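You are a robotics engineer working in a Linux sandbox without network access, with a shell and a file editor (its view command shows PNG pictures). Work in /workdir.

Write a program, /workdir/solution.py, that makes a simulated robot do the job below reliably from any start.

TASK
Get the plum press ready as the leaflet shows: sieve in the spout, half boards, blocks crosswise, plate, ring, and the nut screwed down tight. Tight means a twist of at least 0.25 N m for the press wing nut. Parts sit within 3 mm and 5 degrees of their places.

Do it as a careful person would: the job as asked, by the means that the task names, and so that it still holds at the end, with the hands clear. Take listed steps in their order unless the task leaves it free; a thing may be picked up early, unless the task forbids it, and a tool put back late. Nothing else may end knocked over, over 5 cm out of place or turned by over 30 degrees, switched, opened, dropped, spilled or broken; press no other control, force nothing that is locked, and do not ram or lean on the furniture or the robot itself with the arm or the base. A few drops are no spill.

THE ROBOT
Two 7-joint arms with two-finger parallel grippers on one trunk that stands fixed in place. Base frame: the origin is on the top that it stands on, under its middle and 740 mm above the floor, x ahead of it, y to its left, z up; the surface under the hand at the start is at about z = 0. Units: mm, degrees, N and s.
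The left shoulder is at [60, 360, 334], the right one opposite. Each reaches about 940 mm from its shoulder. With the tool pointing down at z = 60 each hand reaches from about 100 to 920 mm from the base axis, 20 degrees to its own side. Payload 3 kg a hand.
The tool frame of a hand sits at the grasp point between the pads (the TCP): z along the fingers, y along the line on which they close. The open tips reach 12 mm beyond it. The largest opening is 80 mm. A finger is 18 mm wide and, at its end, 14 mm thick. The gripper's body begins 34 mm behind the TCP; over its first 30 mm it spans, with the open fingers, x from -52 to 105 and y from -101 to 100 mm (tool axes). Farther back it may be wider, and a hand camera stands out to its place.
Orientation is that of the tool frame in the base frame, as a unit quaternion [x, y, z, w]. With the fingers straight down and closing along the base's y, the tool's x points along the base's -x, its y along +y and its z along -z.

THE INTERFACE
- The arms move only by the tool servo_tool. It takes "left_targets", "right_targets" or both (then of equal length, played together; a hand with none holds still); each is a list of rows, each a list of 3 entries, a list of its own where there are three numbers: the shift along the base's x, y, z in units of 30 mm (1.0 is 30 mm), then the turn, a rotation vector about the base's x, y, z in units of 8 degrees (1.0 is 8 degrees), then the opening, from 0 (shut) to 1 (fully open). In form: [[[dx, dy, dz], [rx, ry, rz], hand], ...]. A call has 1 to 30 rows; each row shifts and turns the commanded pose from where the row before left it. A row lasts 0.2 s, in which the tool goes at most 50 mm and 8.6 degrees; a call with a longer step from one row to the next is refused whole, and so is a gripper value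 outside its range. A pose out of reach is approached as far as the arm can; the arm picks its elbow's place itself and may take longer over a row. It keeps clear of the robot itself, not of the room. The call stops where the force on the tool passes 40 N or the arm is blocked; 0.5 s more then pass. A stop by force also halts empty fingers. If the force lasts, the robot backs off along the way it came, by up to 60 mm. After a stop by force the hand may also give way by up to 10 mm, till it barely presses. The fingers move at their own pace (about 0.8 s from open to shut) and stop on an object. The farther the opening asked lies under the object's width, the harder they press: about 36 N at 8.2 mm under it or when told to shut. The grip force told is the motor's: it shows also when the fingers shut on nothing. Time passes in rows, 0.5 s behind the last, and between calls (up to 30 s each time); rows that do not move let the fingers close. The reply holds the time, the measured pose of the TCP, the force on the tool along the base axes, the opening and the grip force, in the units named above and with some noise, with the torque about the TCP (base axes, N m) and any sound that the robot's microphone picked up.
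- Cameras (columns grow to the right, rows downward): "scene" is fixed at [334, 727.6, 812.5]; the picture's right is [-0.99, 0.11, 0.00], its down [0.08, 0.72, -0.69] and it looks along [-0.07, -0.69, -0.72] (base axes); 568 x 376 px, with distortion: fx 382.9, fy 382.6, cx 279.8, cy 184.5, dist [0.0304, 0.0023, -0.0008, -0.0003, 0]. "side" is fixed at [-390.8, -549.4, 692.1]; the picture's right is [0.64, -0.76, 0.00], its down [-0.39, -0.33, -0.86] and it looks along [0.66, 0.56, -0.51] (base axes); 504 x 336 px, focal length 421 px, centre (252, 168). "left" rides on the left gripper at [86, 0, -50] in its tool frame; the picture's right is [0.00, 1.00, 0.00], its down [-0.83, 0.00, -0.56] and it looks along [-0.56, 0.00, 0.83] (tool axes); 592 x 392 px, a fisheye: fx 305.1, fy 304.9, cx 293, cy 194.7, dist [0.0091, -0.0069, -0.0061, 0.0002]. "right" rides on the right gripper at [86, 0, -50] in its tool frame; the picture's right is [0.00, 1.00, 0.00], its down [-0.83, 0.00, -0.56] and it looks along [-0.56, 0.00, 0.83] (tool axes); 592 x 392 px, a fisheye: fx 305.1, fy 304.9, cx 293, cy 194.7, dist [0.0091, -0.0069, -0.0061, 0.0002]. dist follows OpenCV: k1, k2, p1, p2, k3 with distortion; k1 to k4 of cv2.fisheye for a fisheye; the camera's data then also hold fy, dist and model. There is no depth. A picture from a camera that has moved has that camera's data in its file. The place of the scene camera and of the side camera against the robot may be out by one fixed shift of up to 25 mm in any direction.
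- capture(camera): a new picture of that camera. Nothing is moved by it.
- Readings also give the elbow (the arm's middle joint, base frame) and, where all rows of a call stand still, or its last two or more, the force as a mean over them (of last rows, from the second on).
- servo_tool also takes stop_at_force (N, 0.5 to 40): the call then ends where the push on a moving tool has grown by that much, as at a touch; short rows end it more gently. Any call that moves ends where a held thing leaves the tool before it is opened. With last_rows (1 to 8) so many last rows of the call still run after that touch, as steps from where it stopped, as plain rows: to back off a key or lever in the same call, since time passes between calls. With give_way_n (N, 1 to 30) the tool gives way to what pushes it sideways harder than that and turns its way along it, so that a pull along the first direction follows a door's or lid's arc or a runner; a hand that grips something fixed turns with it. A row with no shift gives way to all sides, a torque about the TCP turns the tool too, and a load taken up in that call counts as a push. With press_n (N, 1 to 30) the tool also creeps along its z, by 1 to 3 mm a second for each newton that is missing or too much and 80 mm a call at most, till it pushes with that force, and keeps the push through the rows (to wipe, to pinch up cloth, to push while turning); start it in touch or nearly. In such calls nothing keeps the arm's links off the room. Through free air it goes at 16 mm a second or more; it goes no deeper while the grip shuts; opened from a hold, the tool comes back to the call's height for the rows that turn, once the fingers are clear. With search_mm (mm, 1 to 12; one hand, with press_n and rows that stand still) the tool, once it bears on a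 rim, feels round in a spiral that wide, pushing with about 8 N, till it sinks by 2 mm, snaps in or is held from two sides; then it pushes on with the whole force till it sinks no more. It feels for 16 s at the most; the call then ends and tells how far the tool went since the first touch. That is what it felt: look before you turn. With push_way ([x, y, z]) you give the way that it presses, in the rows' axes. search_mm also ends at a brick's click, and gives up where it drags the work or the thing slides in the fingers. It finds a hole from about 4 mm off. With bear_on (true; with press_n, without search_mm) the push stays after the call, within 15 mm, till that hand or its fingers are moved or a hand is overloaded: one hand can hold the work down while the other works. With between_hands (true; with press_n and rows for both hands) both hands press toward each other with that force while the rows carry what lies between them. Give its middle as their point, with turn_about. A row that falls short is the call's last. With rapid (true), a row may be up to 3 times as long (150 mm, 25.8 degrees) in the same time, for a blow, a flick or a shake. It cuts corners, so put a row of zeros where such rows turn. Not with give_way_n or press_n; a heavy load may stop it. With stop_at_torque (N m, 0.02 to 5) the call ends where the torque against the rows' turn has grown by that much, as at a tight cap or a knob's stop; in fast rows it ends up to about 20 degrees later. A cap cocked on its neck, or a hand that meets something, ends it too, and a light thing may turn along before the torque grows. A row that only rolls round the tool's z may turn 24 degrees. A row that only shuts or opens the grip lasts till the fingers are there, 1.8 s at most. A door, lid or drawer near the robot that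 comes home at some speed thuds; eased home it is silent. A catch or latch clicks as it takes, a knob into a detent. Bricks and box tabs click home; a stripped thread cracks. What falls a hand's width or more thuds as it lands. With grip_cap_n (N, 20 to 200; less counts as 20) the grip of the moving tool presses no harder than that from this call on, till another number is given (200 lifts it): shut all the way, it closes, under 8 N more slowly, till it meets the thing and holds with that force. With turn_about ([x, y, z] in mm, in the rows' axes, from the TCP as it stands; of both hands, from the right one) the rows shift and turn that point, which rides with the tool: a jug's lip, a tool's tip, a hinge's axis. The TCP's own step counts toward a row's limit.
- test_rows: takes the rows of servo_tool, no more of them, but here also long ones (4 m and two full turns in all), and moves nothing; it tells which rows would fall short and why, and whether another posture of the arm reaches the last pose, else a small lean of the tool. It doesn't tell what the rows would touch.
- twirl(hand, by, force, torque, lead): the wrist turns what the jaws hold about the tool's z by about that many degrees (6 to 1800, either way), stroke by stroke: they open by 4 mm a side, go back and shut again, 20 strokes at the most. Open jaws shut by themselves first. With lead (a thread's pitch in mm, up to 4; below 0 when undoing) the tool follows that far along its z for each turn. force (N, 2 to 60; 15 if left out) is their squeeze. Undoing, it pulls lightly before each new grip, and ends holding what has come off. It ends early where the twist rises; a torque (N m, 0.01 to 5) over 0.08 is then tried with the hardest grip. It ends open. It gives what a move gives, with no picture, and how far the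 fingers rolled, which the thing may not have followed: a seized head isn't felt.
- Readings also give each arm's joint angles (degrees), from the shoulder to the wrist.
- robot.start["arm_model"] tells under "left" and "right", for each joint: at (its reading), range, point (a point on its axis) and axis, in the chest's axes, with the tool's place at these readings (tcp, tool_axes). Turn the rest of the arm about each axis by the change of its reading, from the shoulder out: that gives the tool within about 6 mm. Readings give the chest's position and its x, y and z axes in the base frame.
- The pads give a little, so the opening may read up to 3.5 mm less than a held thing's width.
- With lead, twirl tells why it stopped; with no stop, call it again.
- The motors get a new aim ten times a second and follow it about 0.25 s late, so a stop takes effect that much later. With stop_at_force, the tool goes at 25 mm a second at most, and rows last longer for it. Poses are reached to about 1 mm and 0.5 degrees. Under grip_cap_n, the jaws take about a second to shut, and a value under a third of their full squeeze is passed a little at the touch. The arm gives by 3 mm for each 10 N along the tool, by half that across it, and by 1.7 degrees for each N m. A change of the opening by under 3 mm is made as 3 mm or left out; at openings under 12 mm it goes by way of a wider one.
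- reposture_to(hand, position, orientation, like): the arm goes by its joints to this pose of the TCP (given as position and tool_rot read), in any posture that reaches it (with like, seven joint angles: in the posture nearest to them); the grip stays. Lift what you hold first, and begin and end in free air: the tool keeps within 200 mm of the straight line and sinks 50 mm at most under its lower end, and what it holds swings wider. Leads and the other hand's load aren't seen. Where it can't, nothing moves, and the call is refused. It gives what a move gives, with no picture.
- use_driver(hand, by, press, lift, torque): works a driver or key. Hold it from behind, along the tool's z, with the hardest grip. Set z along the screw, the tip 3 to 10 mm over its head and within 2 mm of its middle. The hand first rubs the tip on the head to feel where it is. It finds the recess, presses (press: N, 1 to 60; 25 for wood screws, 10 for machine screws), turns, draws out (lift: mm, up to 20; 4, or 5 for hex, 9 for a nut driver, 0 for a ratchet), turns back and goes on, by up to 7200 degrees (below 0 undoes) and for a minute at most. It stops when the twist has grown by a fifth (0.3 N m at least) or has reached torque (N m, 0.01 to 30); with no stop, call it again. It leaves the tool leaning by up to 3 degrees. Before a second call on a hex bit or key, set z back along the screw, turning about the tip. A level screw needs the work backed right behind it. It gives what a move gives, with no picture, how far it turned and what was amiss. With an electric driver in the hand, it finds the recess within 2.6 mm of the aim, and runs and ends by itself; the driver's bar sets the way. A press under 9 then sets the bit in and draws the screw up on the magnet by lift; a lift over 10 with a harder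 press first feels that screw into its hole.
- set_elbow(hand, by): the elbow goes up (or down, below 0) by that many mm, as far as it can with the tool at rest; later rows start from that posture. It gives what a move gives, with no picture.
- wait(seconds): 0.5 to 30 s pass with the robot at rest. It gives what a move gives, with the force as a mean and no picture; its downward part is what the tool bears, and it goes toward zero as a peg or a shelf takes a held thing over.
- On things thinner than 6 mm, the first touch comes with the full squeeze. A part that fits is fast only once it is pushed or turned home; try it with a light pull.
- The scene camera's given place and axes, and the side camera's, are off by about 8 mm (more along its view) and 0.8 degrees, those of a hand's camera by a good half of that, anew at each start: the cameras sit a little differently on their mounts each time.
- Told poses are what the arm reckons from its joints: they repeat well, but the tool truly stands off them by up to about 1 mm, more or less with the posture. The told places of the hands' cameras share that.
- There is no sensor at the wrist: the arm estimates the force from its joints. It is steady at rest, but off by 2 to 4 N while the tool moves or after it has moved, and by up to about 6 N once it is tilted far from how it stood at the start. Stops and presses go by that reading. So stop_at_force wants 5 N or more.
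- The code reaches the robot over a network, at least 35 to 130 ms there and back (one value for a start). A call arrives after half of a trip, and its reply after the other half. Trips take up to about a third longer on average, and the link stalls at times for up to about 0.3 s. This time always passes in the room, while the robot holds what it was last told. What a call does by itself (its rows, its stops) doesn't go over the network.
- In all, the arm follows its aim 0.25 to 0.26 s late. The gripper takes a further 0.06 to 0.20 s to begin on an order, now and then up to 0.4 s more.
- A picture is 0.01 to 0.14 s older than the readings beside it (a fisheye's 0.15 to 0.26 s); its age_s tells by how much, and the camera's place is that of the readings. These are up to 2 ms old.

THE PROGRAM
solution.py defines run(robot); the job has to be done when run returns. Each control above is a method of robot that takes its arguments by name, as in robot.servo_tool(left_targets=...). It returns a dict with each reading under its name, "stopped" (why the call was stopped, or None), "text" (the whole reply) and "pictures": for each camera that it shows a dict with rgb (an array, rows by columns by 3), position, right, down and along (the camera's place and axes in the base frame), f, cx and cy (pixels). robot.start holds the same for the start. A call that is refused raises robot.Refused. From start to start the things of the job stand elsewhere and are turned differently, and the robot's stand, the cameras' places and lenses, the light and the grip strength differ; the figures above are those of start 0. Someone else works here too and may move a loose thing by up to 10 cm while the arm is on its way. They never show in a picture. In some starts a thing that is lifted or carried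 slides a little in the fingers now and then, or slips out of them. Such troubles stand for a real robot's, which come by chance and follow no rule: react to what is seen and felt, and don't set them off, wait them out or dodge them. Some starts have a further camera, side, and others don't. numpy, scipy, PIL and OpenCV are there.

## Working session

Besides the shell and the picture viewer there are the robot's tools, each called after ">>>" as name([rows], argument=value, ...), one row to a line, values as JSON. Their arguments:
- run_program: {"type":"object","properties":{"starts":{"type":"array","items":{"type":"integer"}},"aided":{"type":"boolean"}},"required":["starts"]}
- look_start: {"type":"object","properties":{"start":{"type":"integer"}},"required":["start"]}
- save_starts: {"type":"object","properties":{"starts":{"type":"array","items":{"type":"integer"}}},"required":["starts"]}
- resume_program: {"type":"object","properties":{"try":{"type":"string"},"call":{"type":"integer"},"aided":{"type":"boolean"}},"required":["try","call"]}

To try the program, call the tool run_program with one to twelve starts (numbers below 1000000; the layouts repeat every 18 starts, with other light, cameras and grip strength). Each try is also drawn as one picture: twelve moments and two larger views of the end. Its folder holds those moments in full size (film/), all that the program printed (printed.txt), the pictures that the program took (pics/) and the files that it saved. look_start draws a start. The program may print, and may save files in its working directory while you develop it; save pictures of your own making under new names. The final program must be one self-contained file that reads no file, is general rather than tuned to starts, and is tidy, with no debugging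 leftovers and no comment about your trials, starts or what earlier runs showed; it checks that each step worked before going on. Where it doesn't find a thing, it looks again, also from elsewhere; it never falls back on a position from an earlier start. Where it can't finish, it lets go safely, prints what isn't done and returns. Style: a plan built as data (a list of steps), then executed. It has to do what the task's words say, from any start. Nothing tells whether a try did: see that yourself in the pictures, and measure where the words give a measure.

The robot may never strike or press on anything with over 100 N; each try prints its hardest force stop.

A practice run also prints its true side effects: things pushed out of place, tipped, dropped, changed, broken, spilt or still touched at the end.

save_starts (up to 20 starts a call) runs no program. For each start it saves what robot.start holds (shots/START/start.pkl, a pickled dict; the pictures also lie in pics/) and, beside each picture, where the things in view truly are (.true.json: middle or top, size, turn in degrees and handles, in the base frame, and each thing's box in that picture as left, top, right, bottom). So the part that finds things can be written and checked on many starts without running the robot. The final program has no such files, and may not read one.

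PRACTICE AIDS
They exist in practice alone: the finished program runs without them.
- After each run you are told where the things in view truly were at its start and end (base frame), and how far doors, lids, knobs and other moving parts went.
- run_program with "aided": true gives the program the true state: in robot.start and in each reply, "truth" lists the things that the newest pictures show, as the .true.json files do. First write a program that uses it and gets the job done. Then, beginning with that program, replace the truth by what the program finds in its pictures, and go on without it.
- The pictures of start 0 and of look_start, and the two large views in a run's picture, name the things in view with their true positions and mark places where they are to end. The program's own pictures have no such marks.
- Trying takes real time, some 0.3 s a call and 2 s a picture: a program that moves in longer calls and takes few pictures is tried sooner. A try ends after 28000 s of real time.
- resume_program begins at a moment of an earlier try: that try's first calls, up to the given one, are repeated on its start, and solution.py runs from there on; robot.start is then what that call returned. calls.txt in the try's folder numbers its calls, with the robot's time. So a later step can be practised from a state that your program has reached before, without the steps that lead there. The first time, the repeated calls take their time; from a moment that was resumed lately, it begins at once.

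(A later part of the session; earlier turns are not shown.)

View /workdir/tmp/o.png

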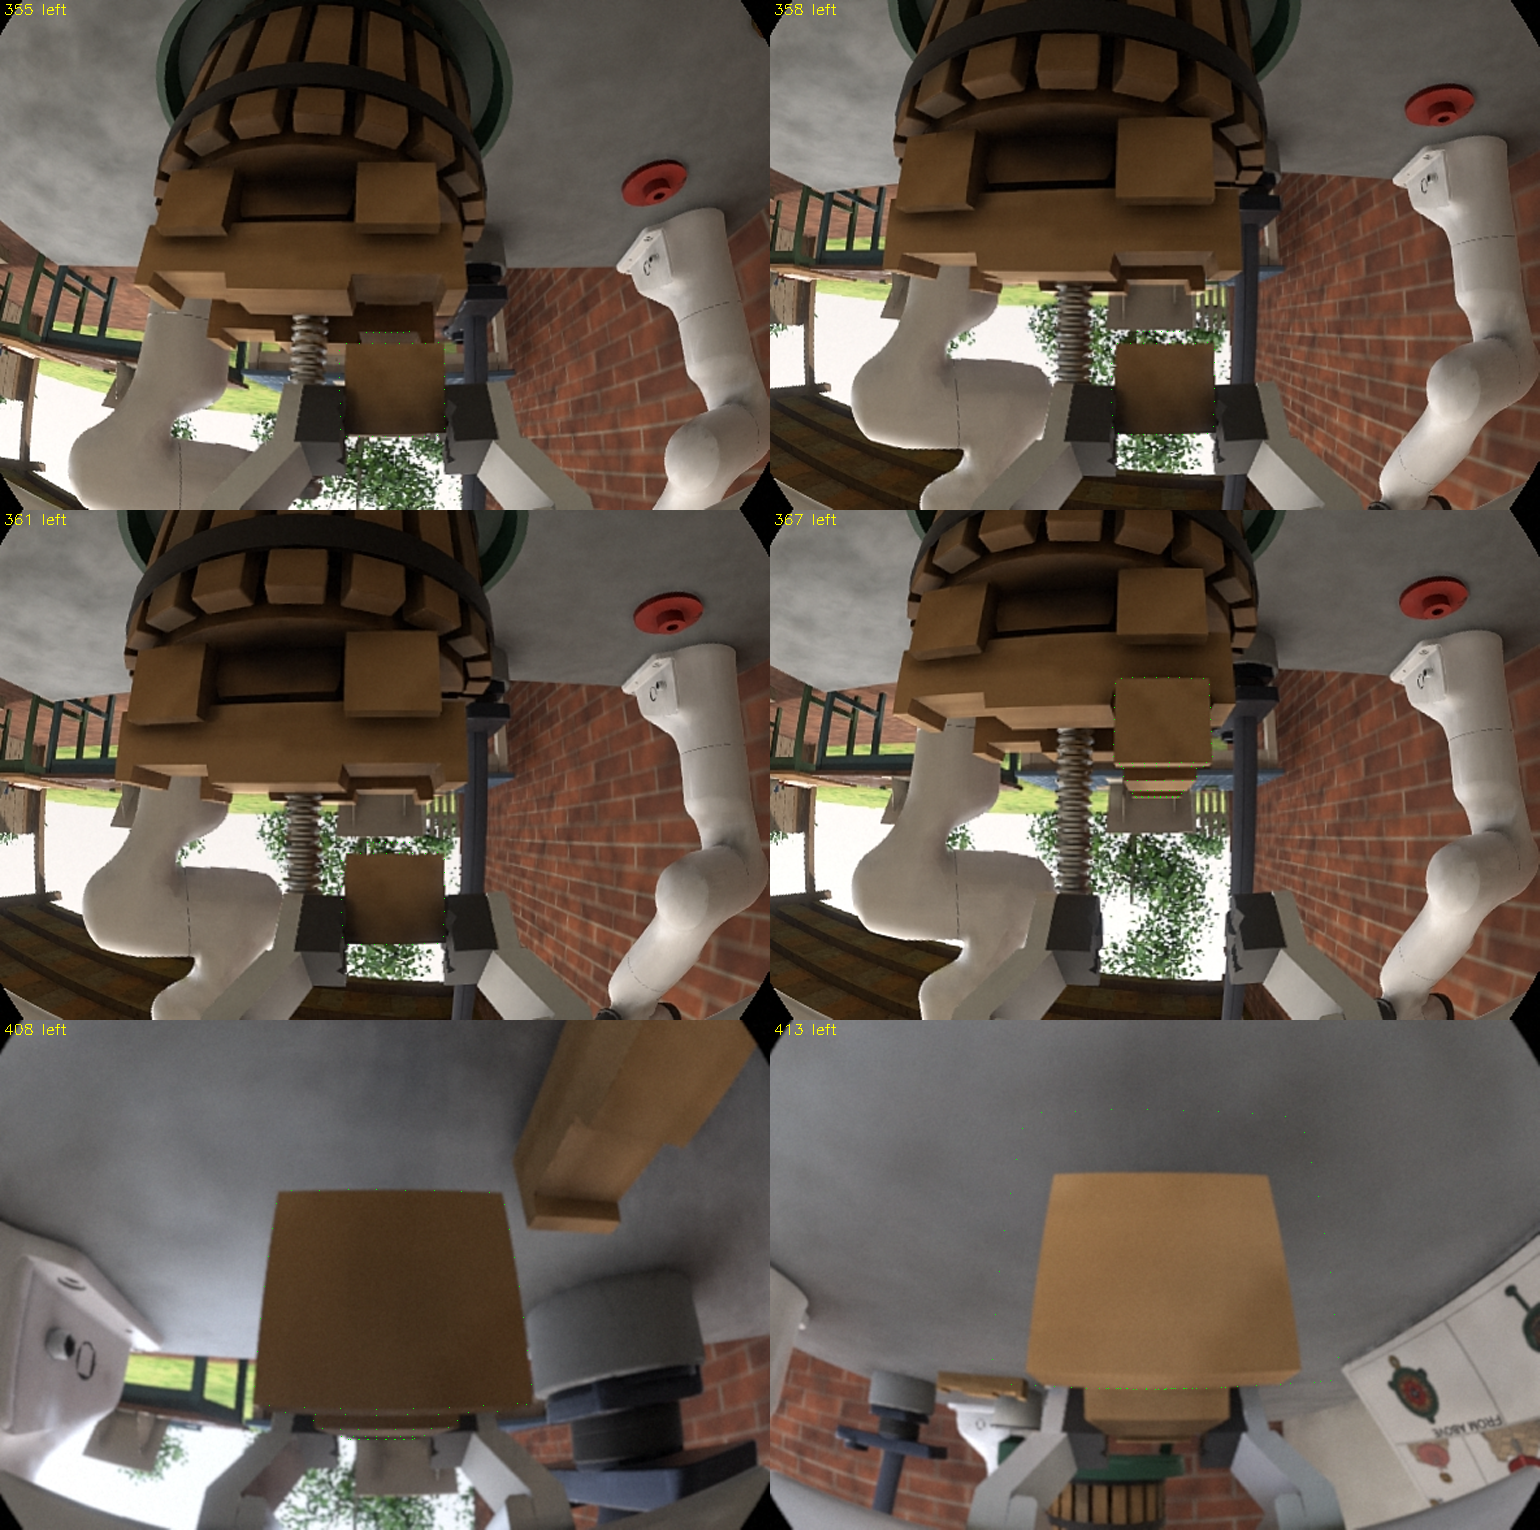

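```bash
cd /workdir && wc -l src/* && cat src/a_geometry.py src/b_shapes.py
```

```text
  252 src/a_geometry.py
  144 src/b_shapes.py
  360 src/c_vision.py
  294 src/d_motion.py
  148 src/e_holds.py
  585 src/f_task.py
 1783 total
"""Gets the plum press ready: sieve, half boards, crossed blocks, plate, ring and a tight nut.

Everything is found with the hand cameras, by fitting the edges of solid models to the pictures.
The same models keep the hands clear of things.  Units: mm, degrees, N.  Poses are 4x4 matrices.
"""
from collections import Counter
from contextlib import suppress
from dataclasses import dataclass
from functools import cached_property, lru_cache
from itertools import islice, product

import cv2
import numpy as np
from scipy.spatial import KDTree
from scipy.spatial.transform import Rotation

# ---------------------------------------------------------------- geometry


def pose(at=(0, 0, 0), yaw=0.0, tilt=0.0, roll=0.0):
    """A pose, or a stack of them."""
    angles = np.stack(np.broadcast_arrays(yaw, tilt, roll), -1)
    frame = np.zeros((*np.broadcast_shapes(angles.shape[:-1], np.shape(at)[:-1]), 4, 4))
    frame[..., :3, :3] = Rotation.from_euler("ZYX", angles, degrees=True).as_matrix()
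    frame[..., :3, 3], frame[..., 3, 3] = at, 1
    return frame


def twist(six):
    """The pose given by a shift and a rotation vector, or a stack of them."""
    six = np.asarray(six, float)
    frame = pose(six[..., :3])
    frame[..., :3, :3] = Rotation.from_rotvec(six[..., 3:], degrees=True).as_matrix()
    return frame


def between(a, b):
    """Shift and rotation vector, in the base's axes, that lead from pose a to pose b."""
    turn = Rotation.from_matrix(b[:3, :3] @ a[:3, :3].T).as_rotvec(degrees=True)
    return b[:3, 3] - a[:3, 3], turn


def shifted(frame, x=0.0, y=0.0, z=0.0):
    return pose((x, y, z)) @ frame


def put(frame, points):
    """The points as the frame, or each of a stack of frames, carries them."""
    shift = frame[:3, 3] if frame.ndim == 2 else frame[:, None, :3, 3]
    return points @ np.swapaxes(frame[..., :3, :3], -1, -2) + shift


def norm(v):
    return np.linalg.norm(v, axis=-1)


def dot(a, b):
    return (a * b).sum(-1)


def unit(v):
    return v / (norm(v)[..., None] + 1e-12)


def bearing(v):
    return np.degrees(np.arctan2(v[..., 1], v[..., 0]))


def wrap(angle, middle=0.0):
    return (angle - middle + 180) % 360 - 180 + middle


def arc(radius, start, end, count):
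    a = np.radians(np.linspace(start, end, count))
    return radius * np.c_[np.cos(a), np.sin(a)]


def rect(x0, x1, y0, y1, yaw=0.0):
    return np.array([[x0, y0], [x1, y0], [x1, y1], [x0, y1]]) @ pose(yaw=yaw)[:2, :2].T


inv = np.linalg.inv
UP = np.array([0.0, 0.0, 1.0])
FAR = 60.0  # gaps wider than this are all alike


class Prism:
    """Closed outlines drawn out along z.  `show` names the edges that can be seen:
    t(op), b(ottom), u(pright)."""

    def __init__(self, loops, bottom, top, frame=None, show="tbu"):
        self.loops = [np.array(loop, float) for loop in loops]
        self.bottom, self.top, self.show = bottom, top, show
        self.frame = np.eye(4) if frame is None else frame
        self.back = inv(self.frame)
        self.corners = np.vstack(self.loops)
        self.sides = np.vstack([np.roll(loop, -1, 0) - loop for loop in self.loops])
        self.low = np.r_[self.corners.min(0), bottom]
        self.high = np.r_[self.corners.max(0), top]

    def crossings(self, start, way):
        """For rays in the plane: how far along each side is met, and whether it is met."""
        wx, wy = self.corners[:, 0] - start[:, :1], self.corners[:, 1] - start[:, 1:2]
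        ex, ey = self.sides.T
        det = way[:, :1] * ey - way[:, 1:2] * ex + 1e-15
        on_side = (wx * way[:, 1:2] - wy * way[:, :1]) / det
        return (wx * ey - wy * ex) / det, (on_side >= 0) & (on_side < 1)

    def hides(self, points, eye):
        points = put(self.back, points)
        way = put(self.back, eye) - points + 1e-7
        a, b = (self.low - points) / way, (self.high - points) / way
        enter = np.maximum(np.minimum(a, b).max(1) - 1e-6, 0)
        leave = np.minimum(np.maximum(a, b).min(1) + 1e-6, 1)
        hidden = leave > enter
        along, met = self.crossings(points[hidden], way[hidden])
        met &= along > enter[hidden, None]
        hidden[hidden] = (met.sum(1) % 2 == 1) | (met & (along < leave[hidden, None])).any(1)
        return hidden

    def flat_distance(self, xy):
        w = xy[:, None] - self.corners
        share = np.clip(dot(w, self.sides) / (self.sides ** 2).sum(1), 0, 1)
        along, met = self.crossings(xy, np.array([[0.8, 0.6001]]))
        inside = (met & (along > 0)).sum(1) % 2
        return norm(w - share[..., None] * self.sides).min(1) * (1 - 2 * inside)

    def distance(self, points, exact_within):
        """Signed distance; that of the bounding box where this is large anyway."""
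        points = put(self.back, points)
        beyond = np.maximum(self.low - points, points - self.high)
        gap = norm(np.maximum(beyond, 0))
        near = gap < exact_within
        both = np.c_[self.flat_distance(points[near, :2]), beyond[near, 2]]
        gap[near] = norm(np.maximum(both, 0)) + np.minimum(both.max(1), 0)
        return gap

    def edges(self, step):
        """Points on the edges: place, direction and the normals of the two faces."""
        def spread(length):
            count = max(1, round(length / step))
            return (np.arange(count) + 0.5) / count

        rows = []
        for loop in self.loops:
            sides = np.roll(loop, -1, 0) - loop
            way = np.c_[unit(sides), np.zeros(len(loop))]
            out = np.cross(way, UP)
            for i, corner in enumerate(loop):
                for mark, z, face in (("t", self.top, UP), ("b", self.bottom, -UP)):
                    if mark in self.show:
                        rows += [[[*(corner + s * sides[i]), z], way[i], out[i], face]
                                 for s in spread(norm(sides[i]))]
                if "u" in self.show and np.cross(way[i - 1], way[i])[2] > 0:
                    rows += [[[*corner, self.bottom + s * (self.top - self.bottom)], UP, out[i - 1], out[i]]
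                             for s in spread(self.top - self.bottom)]
        rows = np.array(rows, float).reshape(-1, 4, 3) @ self.frame[:3, :3].T
        rows[:, 0] += self.frame[:3, 3]
        return rows


class Tube(Prism):
    def __init__(self, radius, bore, bottom, top, at=(0, 0), show="tbu"):
        count = int(24 + 0.6 * radius)
        loops = [arc(radius, 0, 360, count)[:-1]] + [arc(bore, 360, 0, count)[:-1]] * (bore > 0)
        super().__init__(loops, bottom, top, pose((*at, 0)), show)
        self.radius, self.bore = radius, bore or -FAR

    def flat_distance(self, xy):
        return np.maximum(norm(xy) - self.radius, self.bore - norm(xy))


class Shape:
    """A solid made of prisms, with the points of its outer edges."""

    def __init__(self, prisms, step=3.0):
        self.prisms = prisms
        rows = np.vstack([prism.edges(step) for prism in prisms])
        rounded = dot(rows[:, 2], rows[:, 3]) > 0.9
        keep = np.ones(len(rows), bool)
        for a, b in ((1, 1), (1, -1), (-1, 1)):
            beside = rows[:, 0] + 0.3 * (a * rows[:, 2] + b * rows[:, 3])
            keep &= (self.distance(beside) > 0) | (rounded & (a != b))
        self.points, self.ways, self.face_a, self.face_b = rows[keep].transpose(1, 0, 2)
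        self.rounded = rounded[keep]
        self.outline = np.c_[self.points, np.zeros(keep.sum())][::2]  # as balls of no size
        hull = np.vstack([put(p.frame, np.array(list(product(*zip(p.low, p.high))))) for p in prisms])
        self.low, self.high = hull.min(0), hull.max(0)
        self.middle = (self.low + self.high) / 2

    def distance(self, points, exact_within=FAR):
        return np.min([prism.distance(points, exact_within) for prism in self.prisms], 0)

    def hides(self, points, eye):
        return np.any([prism.hides(points, eye) for prism in self.prisms], 0)

    def lattice(self, margin, step):
        axes = [np.arange(a - margin, b + margin + step, step) for a, b in zip(self.low, self.high)]
        return np.stack(np.meshgrid(*axes, indexing="ij"), -1)

    @cached_property
    def skin(self):
        """Points all over the surface."""
        points = self.lattice(0.5, 2).reshape(-1, 3)
        points = points[np.abs(self.distance(points)) < 1]
        gap = self.distance(points)
        outward = unit(np.stack([self.distance(points + 0.01 * axis) - gap for axis in np.eye(3)], 1))
        return np.vstack([self.points, points - gap[:, None] * outward])

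    @cached_property
    def edge_table(self):
        return KDTree(self.points).query(self.lattice(20, 1))[1]

    def nearest_edge(self, points):
        cells = np.clip(np.round(points - self.low + 20).astype(int), 0, np.array(self.edge_table.shape) - 1)
        return self.edge_table[tuple(np.moveaxis(cells, -1, 0))]

    def visible(self, eye):
        """Indices of the edge points that show from the eye."""
        to_eye = unit(eye - self.points)
        a, b = dot(to_eye, self.face_a), dot(to_eye, self.face_b)
        facing = np.where(self.rounded, a * b < 0, np.maximum(a, b) > 0)
        index = np.flatnonzero(facing & (np.abs(dot(to_eye, self.ways)) < 0.93))
        return index[~self.hides((self.points + 0.3 * (self.face_a + self.face_b))[index], eye)]


@dataclass(eq=False)
class Body:
    shape: Shape
    pose: np.ndarray

    @property
    def middle(self):
        return put(self.pose, self.shape.middle)

    @property
    def points(self):
        return put(self.pose, self.shape.points)

    def hides(self, points, eye):
        back = inv(self.pose)
        return self.shape.hides(put(back, points), put(back, eye))

    def distance(self, points, radius=0.0):
        """The gaps between balls of this radius and the body; the wider ones are told short."""
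        points = put(inv(self.pose), points)
        gap = norm(np.maximum(np.maximum(self.shape.low - points, points - self.shape.high), 0))
        near = gap < FAR + radius
        gap[near] = self.shape.distance(points[near], 30 + np.broadcast_to(radius, len(points))[near])
        return gap - radius


# ---------------------------------------------------------------- the things

SPOUT, SPOUT_TOP, RIM, PLUMS, SPINDLE_TOP = -116.8, 102.0, 174.3, 164.0, 280.6

STAVES = Prism([rect(62, 70.8, -7.15, 7.15, 90 + k * 360 / 22) for k in range(22)], 160, RIM, show="t")
PRESS = Shape([  # the spindle is the z axis, the spout lies toward -x
    STAVES,
    Tube(72.5, 62, 90, RIM - 8, show=""),
    Tube(62, 0, 90, PLUMS, show=""),
    Prism([rect(52, 62, -1.5, 1.5, yaw) for yaw in (90, -90)], PLUMS, RIM, show=""),
    Tube(95.6, 90.5, 80, SPOUT_TOP, show="t"),
    Tube(91, 0, 78, 90, show=""),
    Tube(24, 19.2, 65, SPOUT_TOP, (SPOUT, 0), "tu"),
    Tube(34, 0, 0, 52, (SPOUT, 0), ""),
    Tube(7, 0, PLUMS, SPINDLE_TOP - 3, show="tu"),
    Tube(4, 0, SPINDLE_TOP - 3, SPINDLE_TOP, show=""),
    *[Prism([[(78, 80), (78, 60), (98, 12), (98, 0), (129, 0), (129, 16), (116, 20), (96, 80)]],
            -15, 15, pose(yaw=yaw, roll=90), "") for yaw in (0, 120, -120)],
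])
LEAFLET = Shape([Prism([[(0, 0), (193, 0), (134, 265)]], -210, 210, pose(roll=90))], 12)
MAST = Shape([
    Tube(47, 0, 0, 115),
    Prism([rect(-80, 65, -30, 30)], 85, 115),
    Prism([rect(-20, 20, -20, 20)], 0, 800, pose((-10, 0, 100), tilt=-10)),
], 30)
WALLS = Shape([Prism([rect(470, 500, -800, 800), rect(-600, 460, -800, -770)], 0, 1200)], 200)  # from the press
ARM_FOOT = Shape([Tube(72, 0, 0, 420), Prism([rect(-150, 40, -98, 98)], 0, 20)], 30)

SIEVE = Shape([Tube(22, 14, 18, 29), Tube(15.7, 0, 0, 18, show="bu")], 2)
BOARD = Shape([
    Prism([np.vstack([arc(60, -87.1, 87.1, 40), arc(9, 70.5, -70.5, 7)])], 0, 14),
    Prism([rect(30, 43, -18, 18)], 14, 28),
])
BLOCK = Shape([Prism([[(-52, 0), (52, 0), (52, 22), (46, 22), (46, 17), (18, 17), (18, 22),
                       (-18, 22), (-18, 17), (-46, 17), (-46, 22), (-52, 22)]], -12, 12, pose(roll=90))])
PLATE = Shape([Tube(45, 8, 0, 7), Tube(18, 8, 7, 21)])
RING = Shape([Tube(17, 8.5, 0, 9)], 2)
NUT = Shape([Tube(15, 7.5, 0, 24), Prism([rect(13.5, 29, -4.75, 4.75, 90 * k) for k in range(4)], 8, 23)], 2)


@dataclass(frozen=True)
class Grip:
    """A way to take a part, in its frame: the jaws close across one of the `headings` at `spot`,
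    where the lowest corner of the fingers comes to lie, or `along` further toward the heading."""
    spot: tuple
    width: float
    headings: tuple = (0,)
    alongs: tuple = (0,)
    tilts: tuple = (0, 10, 20, 30, 38, 45, 52, -15, -30)


@dataclass(frozen=True)
class Kind:
    name: str
    shape: Shape
    colour: str
    count: int
    period: int  # the turn about its own z after which it looks the same; 0 if it is round
    sharp: float  # the share of its edges that a picture shows at the least
    grips: tuple
    rolls: tuple = (0, 180)  # the turns about its own x after which it looks much the same from above


KINDS = {kind.name: kind for kind in (
    Kind("sieve", SIEVE, "warm", 1, 0, 0.8, (Grip((0, 0, 19.5), 44),)),
    Kind("board", BOARD, "warm", 2, 360, 0.72, (Grip((36.5, 0, 16), 14, (90, -90), (0, 4, 8, 13)),
                                                Grip((36.5, 0, 16), 38, (0, 180)))),
    Kind("block", BLOCK, "warm", 6, 180, 0.8, (Grip((0, 0, 8), 24, (0,), (0, 14, 22.5, 27, 35, 42)),), (0, 90, 180, 270)),
    Kind("plate", PLATE, "red", 1, 0, 0.72, (Grip((0, 0, 8.5), 36),)),
    Kind("ring", RING, "warm", 1, 0, 0.58, (Grip((0, 0, 1.5), 34, tilts=(0, 10, 20, 30, 40, -15)),), (0,)),
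    Kind("nut", NUT, "dark", 1, 90, 0.58, (Grip((0, 0, 5), 58),)),
)}


@dataclass(eq=False)
class Part(Body):
    kind: Kind

    def at(self, frame):
        return Part(self.shape, frame, self.kind)

    @property
    def flat(self):
        """Whether it lies with a face on the table."""
        return np.abs(self.pose[2, :3]).max() > 0.9999 and self.middle[2] < 60

    @property
    def upright(self):
        return self.pose[2, 2] > 0.99

    def rolled(self, angle):
        middle = self.shape.middle
        return self.pose @ pose(middle, roll=angle) @ pose(-middle)

    def doubt(self, mm, degrees, free=True):
        """So much slack in each freedom that it has."""
        tilt, spin = degrees * free, degrees * bool(self.kind.period or abs(self.pose[2, 2]) < 0.9)
        return [mm, mm, mm if free else 1, tilt, tilt, spin]


# The gripper, in its tool frame.
DOWN = pose(tilt=180)
CAMERA = pose((86, 0, -50), yaw=90, roll=-34.24)


@lru_cache(maxsize=None)
def gripper(opening):
    w = opening / 2
    finger = [(w, 12), (w, -7), (w + 10, -22), (w + 10, -35), (w + 26, -35), (w + 26, -24), (w + 14, -6), (w + 14, 12)]
    return Shape([
        *[Prism([finger], -9, 9, pose(yaw=yaw, roll=90)) for yaw in (90, -90)],
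        Prism([[(-19, -34), (-26, -100), (26, -100), (19, -34)]], -101, 101, pose(roll=90)),
    ], 4)


FITTINGS = [Prism([rect(-52, -20, -18, 18)], -79, -44), Prism([rect(-12.5, 12.5, -12.5, 12.5)], -29, -4, CAMERA)]


@lru_cache(maxsize=None)
def hand(opening):
    """The gripper with its camera and wrist, as the other hand has to go round it."""
    return Shape([*gripper(opening).prisms, *FITTINGS, Prism([rect(20, 100, -10, 10)], -76, -54),
                  Prism([rect(-32, 32, -102, 102)], -150, -100), Tube(50, 0, -290, -150)], 20)


def ball_line(a, b, radius, count):
    return np.c_[np.linspace(a, b, count), np.full(count, radius)]


HAND_BALLS = np.vstack([
    *[np.c_[shape.points, np.zeros(len(shape.points))] for shape in (gripper(40), Shape(FITTINGS, 6))],
    ball_line((0, -82, -53), (0, 82, -53), 19, 15), ball_line((0, -76, -80), (0, 76, -80), 25, 11),
    ball_line((0, -70, -118), (0, 70, -118), 32, 8), ball_line((0, 0, -150), (0, 0, -230), 48, 4),
    ball_line((-36, 0, -60), (-36, 0, -64), 16, 2), ball_line((20, 0, -66), (95, 0, -64), 10, 9),
])


def hand_balls(opening):
    """The hand with its camera and wrist as rows of x, y, z and radius; a stack of them for many openings."""
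    x, y, z, _ = HAND_BALLS.T
    spread = np.outer(np.sign(y) * (np.abs(x) < 10) * (z > -33.5), [0, 1, 0, 0])
    return HAND_BALLS + np.multiply.outer((opening - 40) / 2, spread)
```

```bash
cd /workdir && cat src/c_vision.py
```

```text
# ---------------------------------------------------------------- vision

CELL = 2.5  # size of a cell of the top views in which things are searched for
AREA = np.array([-100.0, -800.0]), np.array([850.0, 800.0])


def ramp(value, low, high):
    return np.clip((value - low) / (high - low), 0, 1)


class View:
    """A fisheye picture from a hand.  `mount` is that hand's camera error, shared by its views."""

    def __init__(self, picture, mount, opening):
        axes = np.array([picture["right"], picture["down"], picture["along"]]).T
        self.told = pose(picture["position"])
        self.told[:3, :3] = Rotation.from_matrix(axes).as_matrix()
        self.mount = mount
        self.gripper = Body(gripper(round(opening)), self.told @ inv(CAMERA))
        self.focal = np.array([picture["f"], picture["fy"]])
        self.centre = np.array([picture["cx"], picture["cy"]])
        self.lens = np.r_[picture["dist"][::-1], 1]
        self.size = np.array(picture["rgb"].shape[1::-1])
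        self.rgb = picture["rgb"].astype(np.float32) + 4
        middle = self.rgb[20:260, 60:-60].reshape(-1, 3)
        pale = np.ptp(middle, axis=1) / middle.max(1)
        self.rgb /= np.median(middle[pale <= np.quantile(pale, 0.5)], 0)
        mix = np.array([[0.3, 0.35, 0.15], [0.7, 0, -0.7], [0.4, -0.8, 0.4]], np.float32)
        self.contrast = 110 * self.rgb @ mix.T
        self.colours = self.sort_colours()

    def sort_colours(self):
        rgb = cv2.GaussianBlur(self.rgb, (0, 0), 0.8)
        light = rgb.mean(2)
        r, g, b = np.moveaxis(rgb / (3 * light[..., None]), 2, 0)
        around = cv2.medianBlur(np.clip(100 * light, 1, 255).astype(np.uint8), 91) / 100
        red, warm, green = ramp(r - g, 0.13, 0.21), ramp(r - b, 0.04, 0.12), ramp(g - r, 0.025, 0.065)
        return {"red": red, "warm": warm * (1 - red), "green": green,
                "dark": ramp(light / around, 0.82, 0.62) * (1 - warm) * (1 - green),
                "white": ramp(light, 1.1, 1.4) * (1 - ramp(r - b, 0.1, 0.16))}

    @property
    def eye(self):
        return (self.told @ self.mount)[:3, 3]

    def project(self, points, nudge=np.eye(4)):
        p = put(inv(self.told @ self.mount @ nudge), points)
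        radius = norm(p[..., :2]) + 1e-9
        angle = np.minimum(np.arctan2(radius, p[..., 2]), 1.3)
        return p[..., :2] * (angle * np.polyval(self.lens, angle ** 2) / radius)[..., None] * self.focal + self.centre

    def inside(self, pixels):
        return ((pixels > 5) & (pixels < self.size - 6)).all(-1) & (norm(pixels - self.centre) < 305)

    def shows(self, points, hiders=()):
        clear = self.inside(self.project(points))
        for body in (self.gripper, *hiders):
            clear[clear] = ~body.hides(points[clear], self.eye)
        return clear

    def overlooks(self, point):
        return unit(self.eye - point)[2] > 0.72

    def sample(self, image, points):
        return cv2.remap(image.astype(np.float32), self.project(points).astype(np.float32), None, cv2.INTER_LINEAR)

    def top_view(self, colour, z, hiders):
        """+1 where the level z shows the colour, -1 where it shows another, 0 where it is unseen."""
        def level(cell):
            x, y = np.meshgrid(*[np.arange(a, b, cell) for a, b in zip(*AREA)], indexing="ij")
            return np.stack([x, y, np.full_like(x, z)], -1)

        coarse, fine = level(4 * CELL), level(CELL)
        seen = self.shows(coarse.reshape(-1, 3) + [1.5 * CELL, 1.5 * CELL, 0], hiders).reshape(coarse.shape[:2])
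        return (2 * self.sample(self.colours[colour], fine) - 1) * np.kron(seen, np.ones((4, 4), np.float32))

    def find_edges(self, body, sweep, reach, hiders):
        """Looks across each visible edge of the body for a strong edge in the picture: all together
        may lie `sweep` pixels off, each one `reach` more.  Gives the edge points, the pixels found,
        the edges' normals, how far each find strays from the others, and its strength."""
        shape = body.shape
        index = shape.visible(put(inv(body.pose), self.eye))
        outside = shape.points[index] + 0.3 * (shape.face_a[index] + shape.face_b[index])
        index = index[self.shows(put(body.pose, outside), hiders)]
        if len(index) < 10:
            return None
        points, rows = shape.points[index], np.arange(len(index))
        pixels = self.project(put(body.pose, points))
        along = unit(self.project(put(body.pose, points + 0.3 * shape.ways[index])) - pixels)
        across = along[:, ::-1] * [1, -1]

        steps = np.arange(-sweep - reach - 1.5, sweep + reach + 1.51, 0.5)
        line = pixels[:, None] + steps[:, None] * across[:, None]
        profile = np.mean([cv2.remap(self.contrast, (line + k * along[:, None]).astype(np.float32), None,
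                                     cv2.INTER_CUBIC, borderMode=cv2.BORDER_REPLICATE) for k in (-1, 0, 1)], 0)
        slope = norm(profile[:, 4:] + profile[:, 3:-1] - profile[:, 1:-3] - profile[:, :-4]) / 2
        steps = steps[2:-2]

        shifts = np.array(list(product(np.arange(-sweep, sweep + 1), repeat=2)))
        offsets = shifts[norm(shifts) <= sweep] @ across.T
        votes = np.sqrt(slope)[rows, np.round(2 * (offsets - steps[0])).astype(int)].sum(1)
        common = offsets[votes.argmax()]

        stray = steps[1:-1] - common[:, None]
        peak = (slope[:, 1:-1] >= slope[:, :-2]) & (slope[:, 1:-1] > slope[:, 2:]) & (np.abs(stray) <= reach)
        best = (peak * slope[:, 1:-1] / (1 + (stray / (0.6 * reach)) ** 2)).argmax(1)
        a, b, c = (slope[rows, best + k] for k in range(3))
        offset = steps[best + 1] + 0.25 * np.clip((a - c) / (a - 2 * b + c - 1e-6), -1, 1)
        return points, pixels + offset[:, None] * across, across, offset - common, b * peak.any(1)


def settle(views, body, slack, sweep, hiders=(), about=None, calibrate=False):
    """Moves the body till its edges lie on those in the pictures, and tells which share of them do.
    `slack` is the doubt in its six freedoms, taken in the frame `about`.  With `calibrate`
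    the mount of the views' camera is fitted too."""
    about = pose(body.middle) if about is None else about
    held = inv(about) @ body.pose
    doubt = np.r_[slack, np.multiply([5, 5, 5, 0.5, 0.5, 0.5], calibrate)] / 2
    free = np.flatnonzero(doubt)
    moved, probes = np.zeros(12), np.eye(12)[free] * 0.01
    for sweep, reach in ((sweep, 5), (sweep // 2, 4), (sweep // 3, 4), (0, 3), (0, 3), (0, 2), (0, 2)):
        matrix, vector = np.diag(doubt[free] ** -2), moved[free] / doubt[free] ** 2
        matched = []
        for view in views:
            edges = view.find_edges(body, sweep, reach, hiders)
            if edges is None:
                continue
            points, found, across, stray, strength = edges

            def misses(change):
                where = about @ twist((moved + change)[:6]) @ held
                return dot(view.project(put(where, points), twist(change[6:])) - found, across)

            miss = misses(np.zeros(12))
            slopes = np.array([(misses(probe) - miss) / 0.01 for probe in probes])
            weight = ramp(strength, 4, 19) / (1 + (stray / (0.3 * reach)) ** 2)
            matrix, vector = matrix + (slopes * weight) @ slopes.T, vector + slopes @ (weight * miss)
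            matched += list((strength > 7) & (np.abs(miss) < 1))
        step = np.zeros(12)
        step[free] = -np.linalg.solve(matrix, vector)
        moved += step
        body.pose = about @ twist(moved[:6]) @ held
        views[0].mount[:] = views[0].mount @ twist(step[6:])
    return sum(matched) / max(len(matched), 30)


def best_of(views, body, guesses, slack, sweep, hiders=(), about=None, enough=1.0):
    """Settles the body from one guessed pose after another, and leaves it at the best."""
    best = (-1, body.pose)
    for guess in guesses:
        body.pose = guess
        best = max(best, (settle(views, body, slack, sweep, hiders, about), body.pose), key=lambda found: found[0])
        if best[0] > enough:
            break
    fit, body.pose = best
    return fit


def exposure(views, body, hiders):
    """The share of the body's near edges that the pictures can show."""
    shape, shares = body.shape, []
    for view in views:
        outside = (shape.points + 0.3 * (shape.face_a + shape.face_b))[shape.visible(put(inv(body.pose), view.eye))]
        shares.append(view.shows(put(body.pose, outside), hiders).mean() * view.overlooks(body.middle))
    return np.mean(shares)


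def grid(half):
    axis = np.arange(-half, half + 0.1, CELL)
    return np.meshgrid(axis, axis, indexing="ij")


def stencil(inside, outside=None):
    """Weights that add up to 1 over a top view with the colour inside and without it outside."""
    if outside is None:
        gap = CELL * cv2.distanceTransform((~inside).astype(np.uint8), cv2.DIST_L2, 5)
        outside = (gap > 4) & (gap < 12)
    return (0.5 * inside / inside.sum() - 0.5 * outside / outside.sum()).astype(np.float32)


def matches(layers, yaws, least, spacing):
    """The poses at which the stencils of the (top view, stencil) layers fit best, best first."""
    best, best_yaw = -1.0, 0.0
    for yaw in yaws:
        score = 0
        for top_view, weights in layers:
            middle = (len(weights) - 1) / 2
            turned = cv2.warpAffine(weights, cv2.getRotationMatrix2D((middle, middle), yaw, 1), weights.shape)
            score += cv2.filter2D(top_view, -1, turned, borderType=cv2.BORDER_CONSTANT) / len(layers)
        best, best_yaw = np.maximum(best, score), np.where(score > best, yaw, best_yaw)
    peaks = (best > least) & (best >= cv2.dilate(best, np.ones((int(spacing / CELL) | 1,) * 2)))
    cells = sorted(map(tuple, np.argwhere(peaks)), key=lambda cell: -best[cell])
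    return [pose((*(AREA[0] + CELL * np.array(cell)), 0), best_yaw[cell]) for cell in cells]


def pooled(views, colour, z, hiders):
    layers = [view.top_view(colour, z, hiders) for view in views]
    return (np.sum(layers, 0) / np.maximum(np.count_nonzero(layers, axis=0), 1)).astype(np.float32)


def find_press(views, hiders):
    """Matches the ring of staves and the green tray with its spout."""
    x, y = grid(160)
    staves = np.abs(np.hypot(x, y) - 64) < 7
    tray = (np.abs(np.hypot(x, y) - 89) < 7) | (np.hypot(x - SPOUT, y) < 24)
    layers = [(pooled(views, "warm", RIM, hiders), stencil(staves)),
              (pooled(views, "green", SPOUT_TOP, hiders), stencil(tray))]
    found = matches(layers, range(0, 360, 6), 0.17, 100)
    return Body(PRESS, found[0]) if found else None


def find_leaflet(views, hiders):
    """Matches the foot and the two ends of the leaflet's white, sloping face."""
    x, y = grid(250)
    foot = stencil((np.abs(x - 12) < 10) & (np.abs(y) < 210), (np.abs(x + 12) < 10) & (np.abs(y) < 210))
    layers = [(pooled(views, "white", 5, hiders), foot)] * 3
    for z in (30, 70, 120):
        level = np.abs(x - z / 2 - 5) < 10
        ends = stencil(level & (np.abs(np.abs(y) - 198) < 12), level & (np.abs(np.abs(y) - 224) < 12))
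        layers.append((pooled(views, "white", z, hiders), ends))
    found = [Body(LEAFLET, place) for place in matches(layers, range(-60, 61, 3), 0.2, 40)[:6]]
    fits = [settle(views, body, [10, 10, 0, 0, 0, 4], 9, hiders) for body in found]
    return found[np.argmax(fits)] if found and max(fits) > 0.5 else None


@lru_cache(maxsize=None)
def footprint(shape):
    x, y = grid(85)
    below = np.c_[x.ravel(), y.ravel(), np.full(x.size, -1)] + shape.middle * [1, 1, 0]
    return stencil(shape.hides(below, 1e4 * UP).reshape(x.shape))


def find_parts(view, kind, hiders):
    """What stands upright on the table, not too far aside of the camera, and is like this kind
    of part; each with its fit."""
    shape = kind.shape
    top_view = view.top_view(kind.colour, 1.3 * shape.middle[2], hiders)
    places = matches([(top_view, footprint(shape))], range(0, kind.period or 1, 10), 0.4, 20)
    parts = [Part(shape, place @ pose(-shape.middle * [1, 1, 0]), kind) for place in places if view.overlooks(place[:3, 3])]
    return {part: settle([view], part, [8, 8, 0, 0, 0, 15 * (kind.period > 0)], 6, hiders) for part in parts[:kind.count + 4]}


# A part that has fallen may lie anyhow.  It is found among the edges that nothing known accounts for.

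def edge_cloud(views):
    """The edges in the first of five downward views, as points in space.  The other views lie
    to its four sides; each edge is put at the depth at which they agree with it best."""
    focal, size, eye = 300, 480, views[0].eye
    axis = (np.arange(size) - (size - 1) / 2) / focal
    rays = np.stack([*np.meshgrid(axis, axis), -np.ones((size, size))], -1)

    def blur(image, radius):
        return cv2.GaussianBlur(image, (0, 0), radius)

    def detail(view, image):
        seen = view.shows(view.eye + 300 * rays[::4, ::4].reshape(-1, 3)).reshape(size // 4, -1)
        seen = cv2.erode(np.kron(seen, np.ones((4, 4), np.float32)), np.ones((11, 11)))
        return (image - blur(image, 2.5)) * seen[..., None]

    images = [view.sample(view.contrast, view.eye + 300 * rays) for view in views]
    slopes = [(8 * cv2.Sobel(blur(images[0], 0.9), -1, *order)).astype(np.int16) for order in ((1, 0), (0, 1))]
    edges = cv2.Canny(*slopes, 100, 160, L2gradient=True) > 0
    first, *others = map(detail, views, images)

    def agreement(view, image, depth):
        offset = eye - view.eye
        scale = depth / (depth - offset[2])
        warp = np.c_[scale * np.eye(2), (size - 1) / 2 * (1 - scale) + focal * scale * offset[:2] / depth]
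        image = cv2.warpAffine(image, warp, (size, size), flags=cv2.INTER_LINEAR | cv2.WARP_INVERSE_MAP)
        both, own = (blur(x @ np.ones(3, np.float32), 1.8)[edges] for x in (first * image, first ** 2 + image ** 2))
        return 2 * both / (own + 1)

    nearness = np.linspace(1 / (eye[2] + 12), 1 / max(eye[2] - 310, 110), 150)
    votes = []
    for depth in 1 / nearness:
        each = np.array([agreement(view, image, depth) for view, image in zip(views[1:], others)])
        votes.append(0.7 * np.maximum(each[:2], each[2:]).mean(0) + 0.3 * each.mean(0))
    votes, levels = np.array(votes), np.arange(len(nearness))
    best = votes[1:-1].argmax(0) + 1
    a, b, c = (votes[best + k, np.arange(len(best))] for k in (-1, 0, 1))
    rival = np.where(np.abs(levels[:, None] - best) > 5, votes, -1).max(0)
    depths = 1 / np.interp(best + np.clip(0.5 * (a - c) / (a - 2 * b + c - 1e-6), -1, 1), levels, nearness)
    return (eye + depths[:, None] * rays[edges])[(b > 0.55) & (b > rival + 0.05)]


def drawn_to(points, eye, shape, poses, reach):
    """Moves many poses of a shape so that its edges come nearer to the points within reach of them.
    Also tells what share of the points that is."""
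    back = inv(poses)
    local = put(back, points)
    edge = shape.nearest_edge(local)
    off, to_eye = local - shape.points[edge], put(back, eye[None]) - local
    facing = np.maximum(dot(shape.face_a[edge], to_eye), dot(shape.face_b[edge], to_eye)) > 0
    weight = facing / (1 + np.maximum(dot(off, off) - 1, 0) / reach ** 2) ** 2
    matrix, vector = np.diag([0.5] * 3 + [0.14] * 3), 0
    for normal in (shape.face_a[edge], np.cross(shape.ways[edge], shape.face_a[edge])):
        slopes = np.concatenate([normal, np.radians(np.cross(local - shape.middle, normal))], -1)
        weighted = np.swapaxes(slopes * weight[..., None], 1, 2)
        matrix, vector = matrix + weighted @ slopes, vector + weighted @ dot(normal, off)[..., None]
    steps = twist(np.linalg.solve(matrix, vector)[..., 0])
    return poses @ pose(shape.middle) @ steps @ pose(-shape.middle), weight.mean(1)


def guess_poses(points, eye, shape, dice, count=600):
    """Poses in which the shape accounts for many of the points, best first."""
    size, left, guesses = norm(shape.high - shape.low) / 2, points, []
    while len(left) > 25 and len(guesses) < 60:
        near = norm(left - dice.choice(left, 60)[:, None]) < 0.7 * size
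        heap = near[near.sum(1).argmax()]
        middle, left = left[heap].mean(0), left[~heap]
        local = points[norm(points - middle) < 1.3 * size + 10]
        tilt, roll = dice.normal(90 * np.array([dice.choice([0, 0, 0, 1, -1], count), dice.choice(4, count)]), 15)
        poses = pose(dice.normal(middle - 8 * UP, [size / 4, size / 4, 3], (count, 3)), dice.uniform(0, 360, count), tilt, roll)
        poses = poses @ pose(-shape.middle)
        for reach, keep in ((16, count), (12, count), (8, count), (6, 200), (5, 100), (4, 100), (3, 50), (3, 25), (2, 12), (2, 8)):
            poses, share = drawn_to(dice.choice(local, 50 + 4000 // len(poses)), eye, shape, poses, reach)
            best = np.argsort(-share)[:keep]
            poses = poses[best]
        guesses += zip(share[best] * len(local), poses)
    return [guess for _, guess in sorted(guesses, key=lambda guess: -guess[0])]


def laid_flat(part):
    """The part with the face that is nearest to the table lying on it."""
    axis = part.pose[:3, np.abs(part.pose[2, :3]).argmax()]
    turn = twist(np.r_[0, 0, 0, Rotation.align_vectors([UP], [axis * np.sign(axis[2])])[0].as_rotvec(degrees=True)])
    frame = pose(part.middle) @ turn @ pose(-part.middle) @ part.pose
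    return part.at(shifted(frame, z=-put(frame, part.shape.skin)[:, 2].min()))


def find_stray(views, cloud, kind, bodies, dice):
    """The part of this kind, however it lies, that best accounts for the cloud, with its score."""
    coloured = views[0].sample(cv2.dilate(views[0].colours[kind.colour], np.ones((5, 5))), cloud[None])[0] > 0.5
    gaps = [body.distance(cloud) - 7 * (body.shape is LEAFLET) for body in bodies]
    points = cloud[coloured & (np.min([*gaps, cloud[:, 2]], 0) > 3)]

    def unsupported(part):
        """How far it hovers over other things, or is sunk in them."""
        skin = put(part.pose, part.shape.skin[::3])
        gaps = np.min([skin[:, 2], *[body.distance(skin) for body in bodies]], 0)
        return max(gaps.min(), -np.quantile(gaps, 0.03), 0)

    tried, scores = [], {}
    for guess in guess_poses(points, views[0].eye, kind.shape, dice):
        part = Part(kind.shape, guess, kind)
        if len(tried) == 12 or unsupported(part) > 9 or any(tree.query(part.points)[0].max() < 4 for tree in tried):
            continue
        tried.append(KDTree(part.points))
        flat = laid_flat(part)
        for option in [part] + [flat] * int(norm(flat.points - part.points).max() < 14):
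            fit = settle(views, option, option.doubt(3, 6, option is part), 3, bodies)
            if fit > 0.9 * kind.sharp and unsupported(option) < 5:
                accounted = (KDTree(option.points).query(points)[0] < 3).sum()
                scores[option] = accounted * (fit + 0.04 * option.flat) ** 3 / (1 + (unsupported(option) / 6) ** 2)
    best = max(scores, key=scores.get, default=None)
    if best and kind.shape is RING and best.pose[2, 2] < 0:
        best.pose = best.rolled(180)
    return best, scores.get(best, 0)
```

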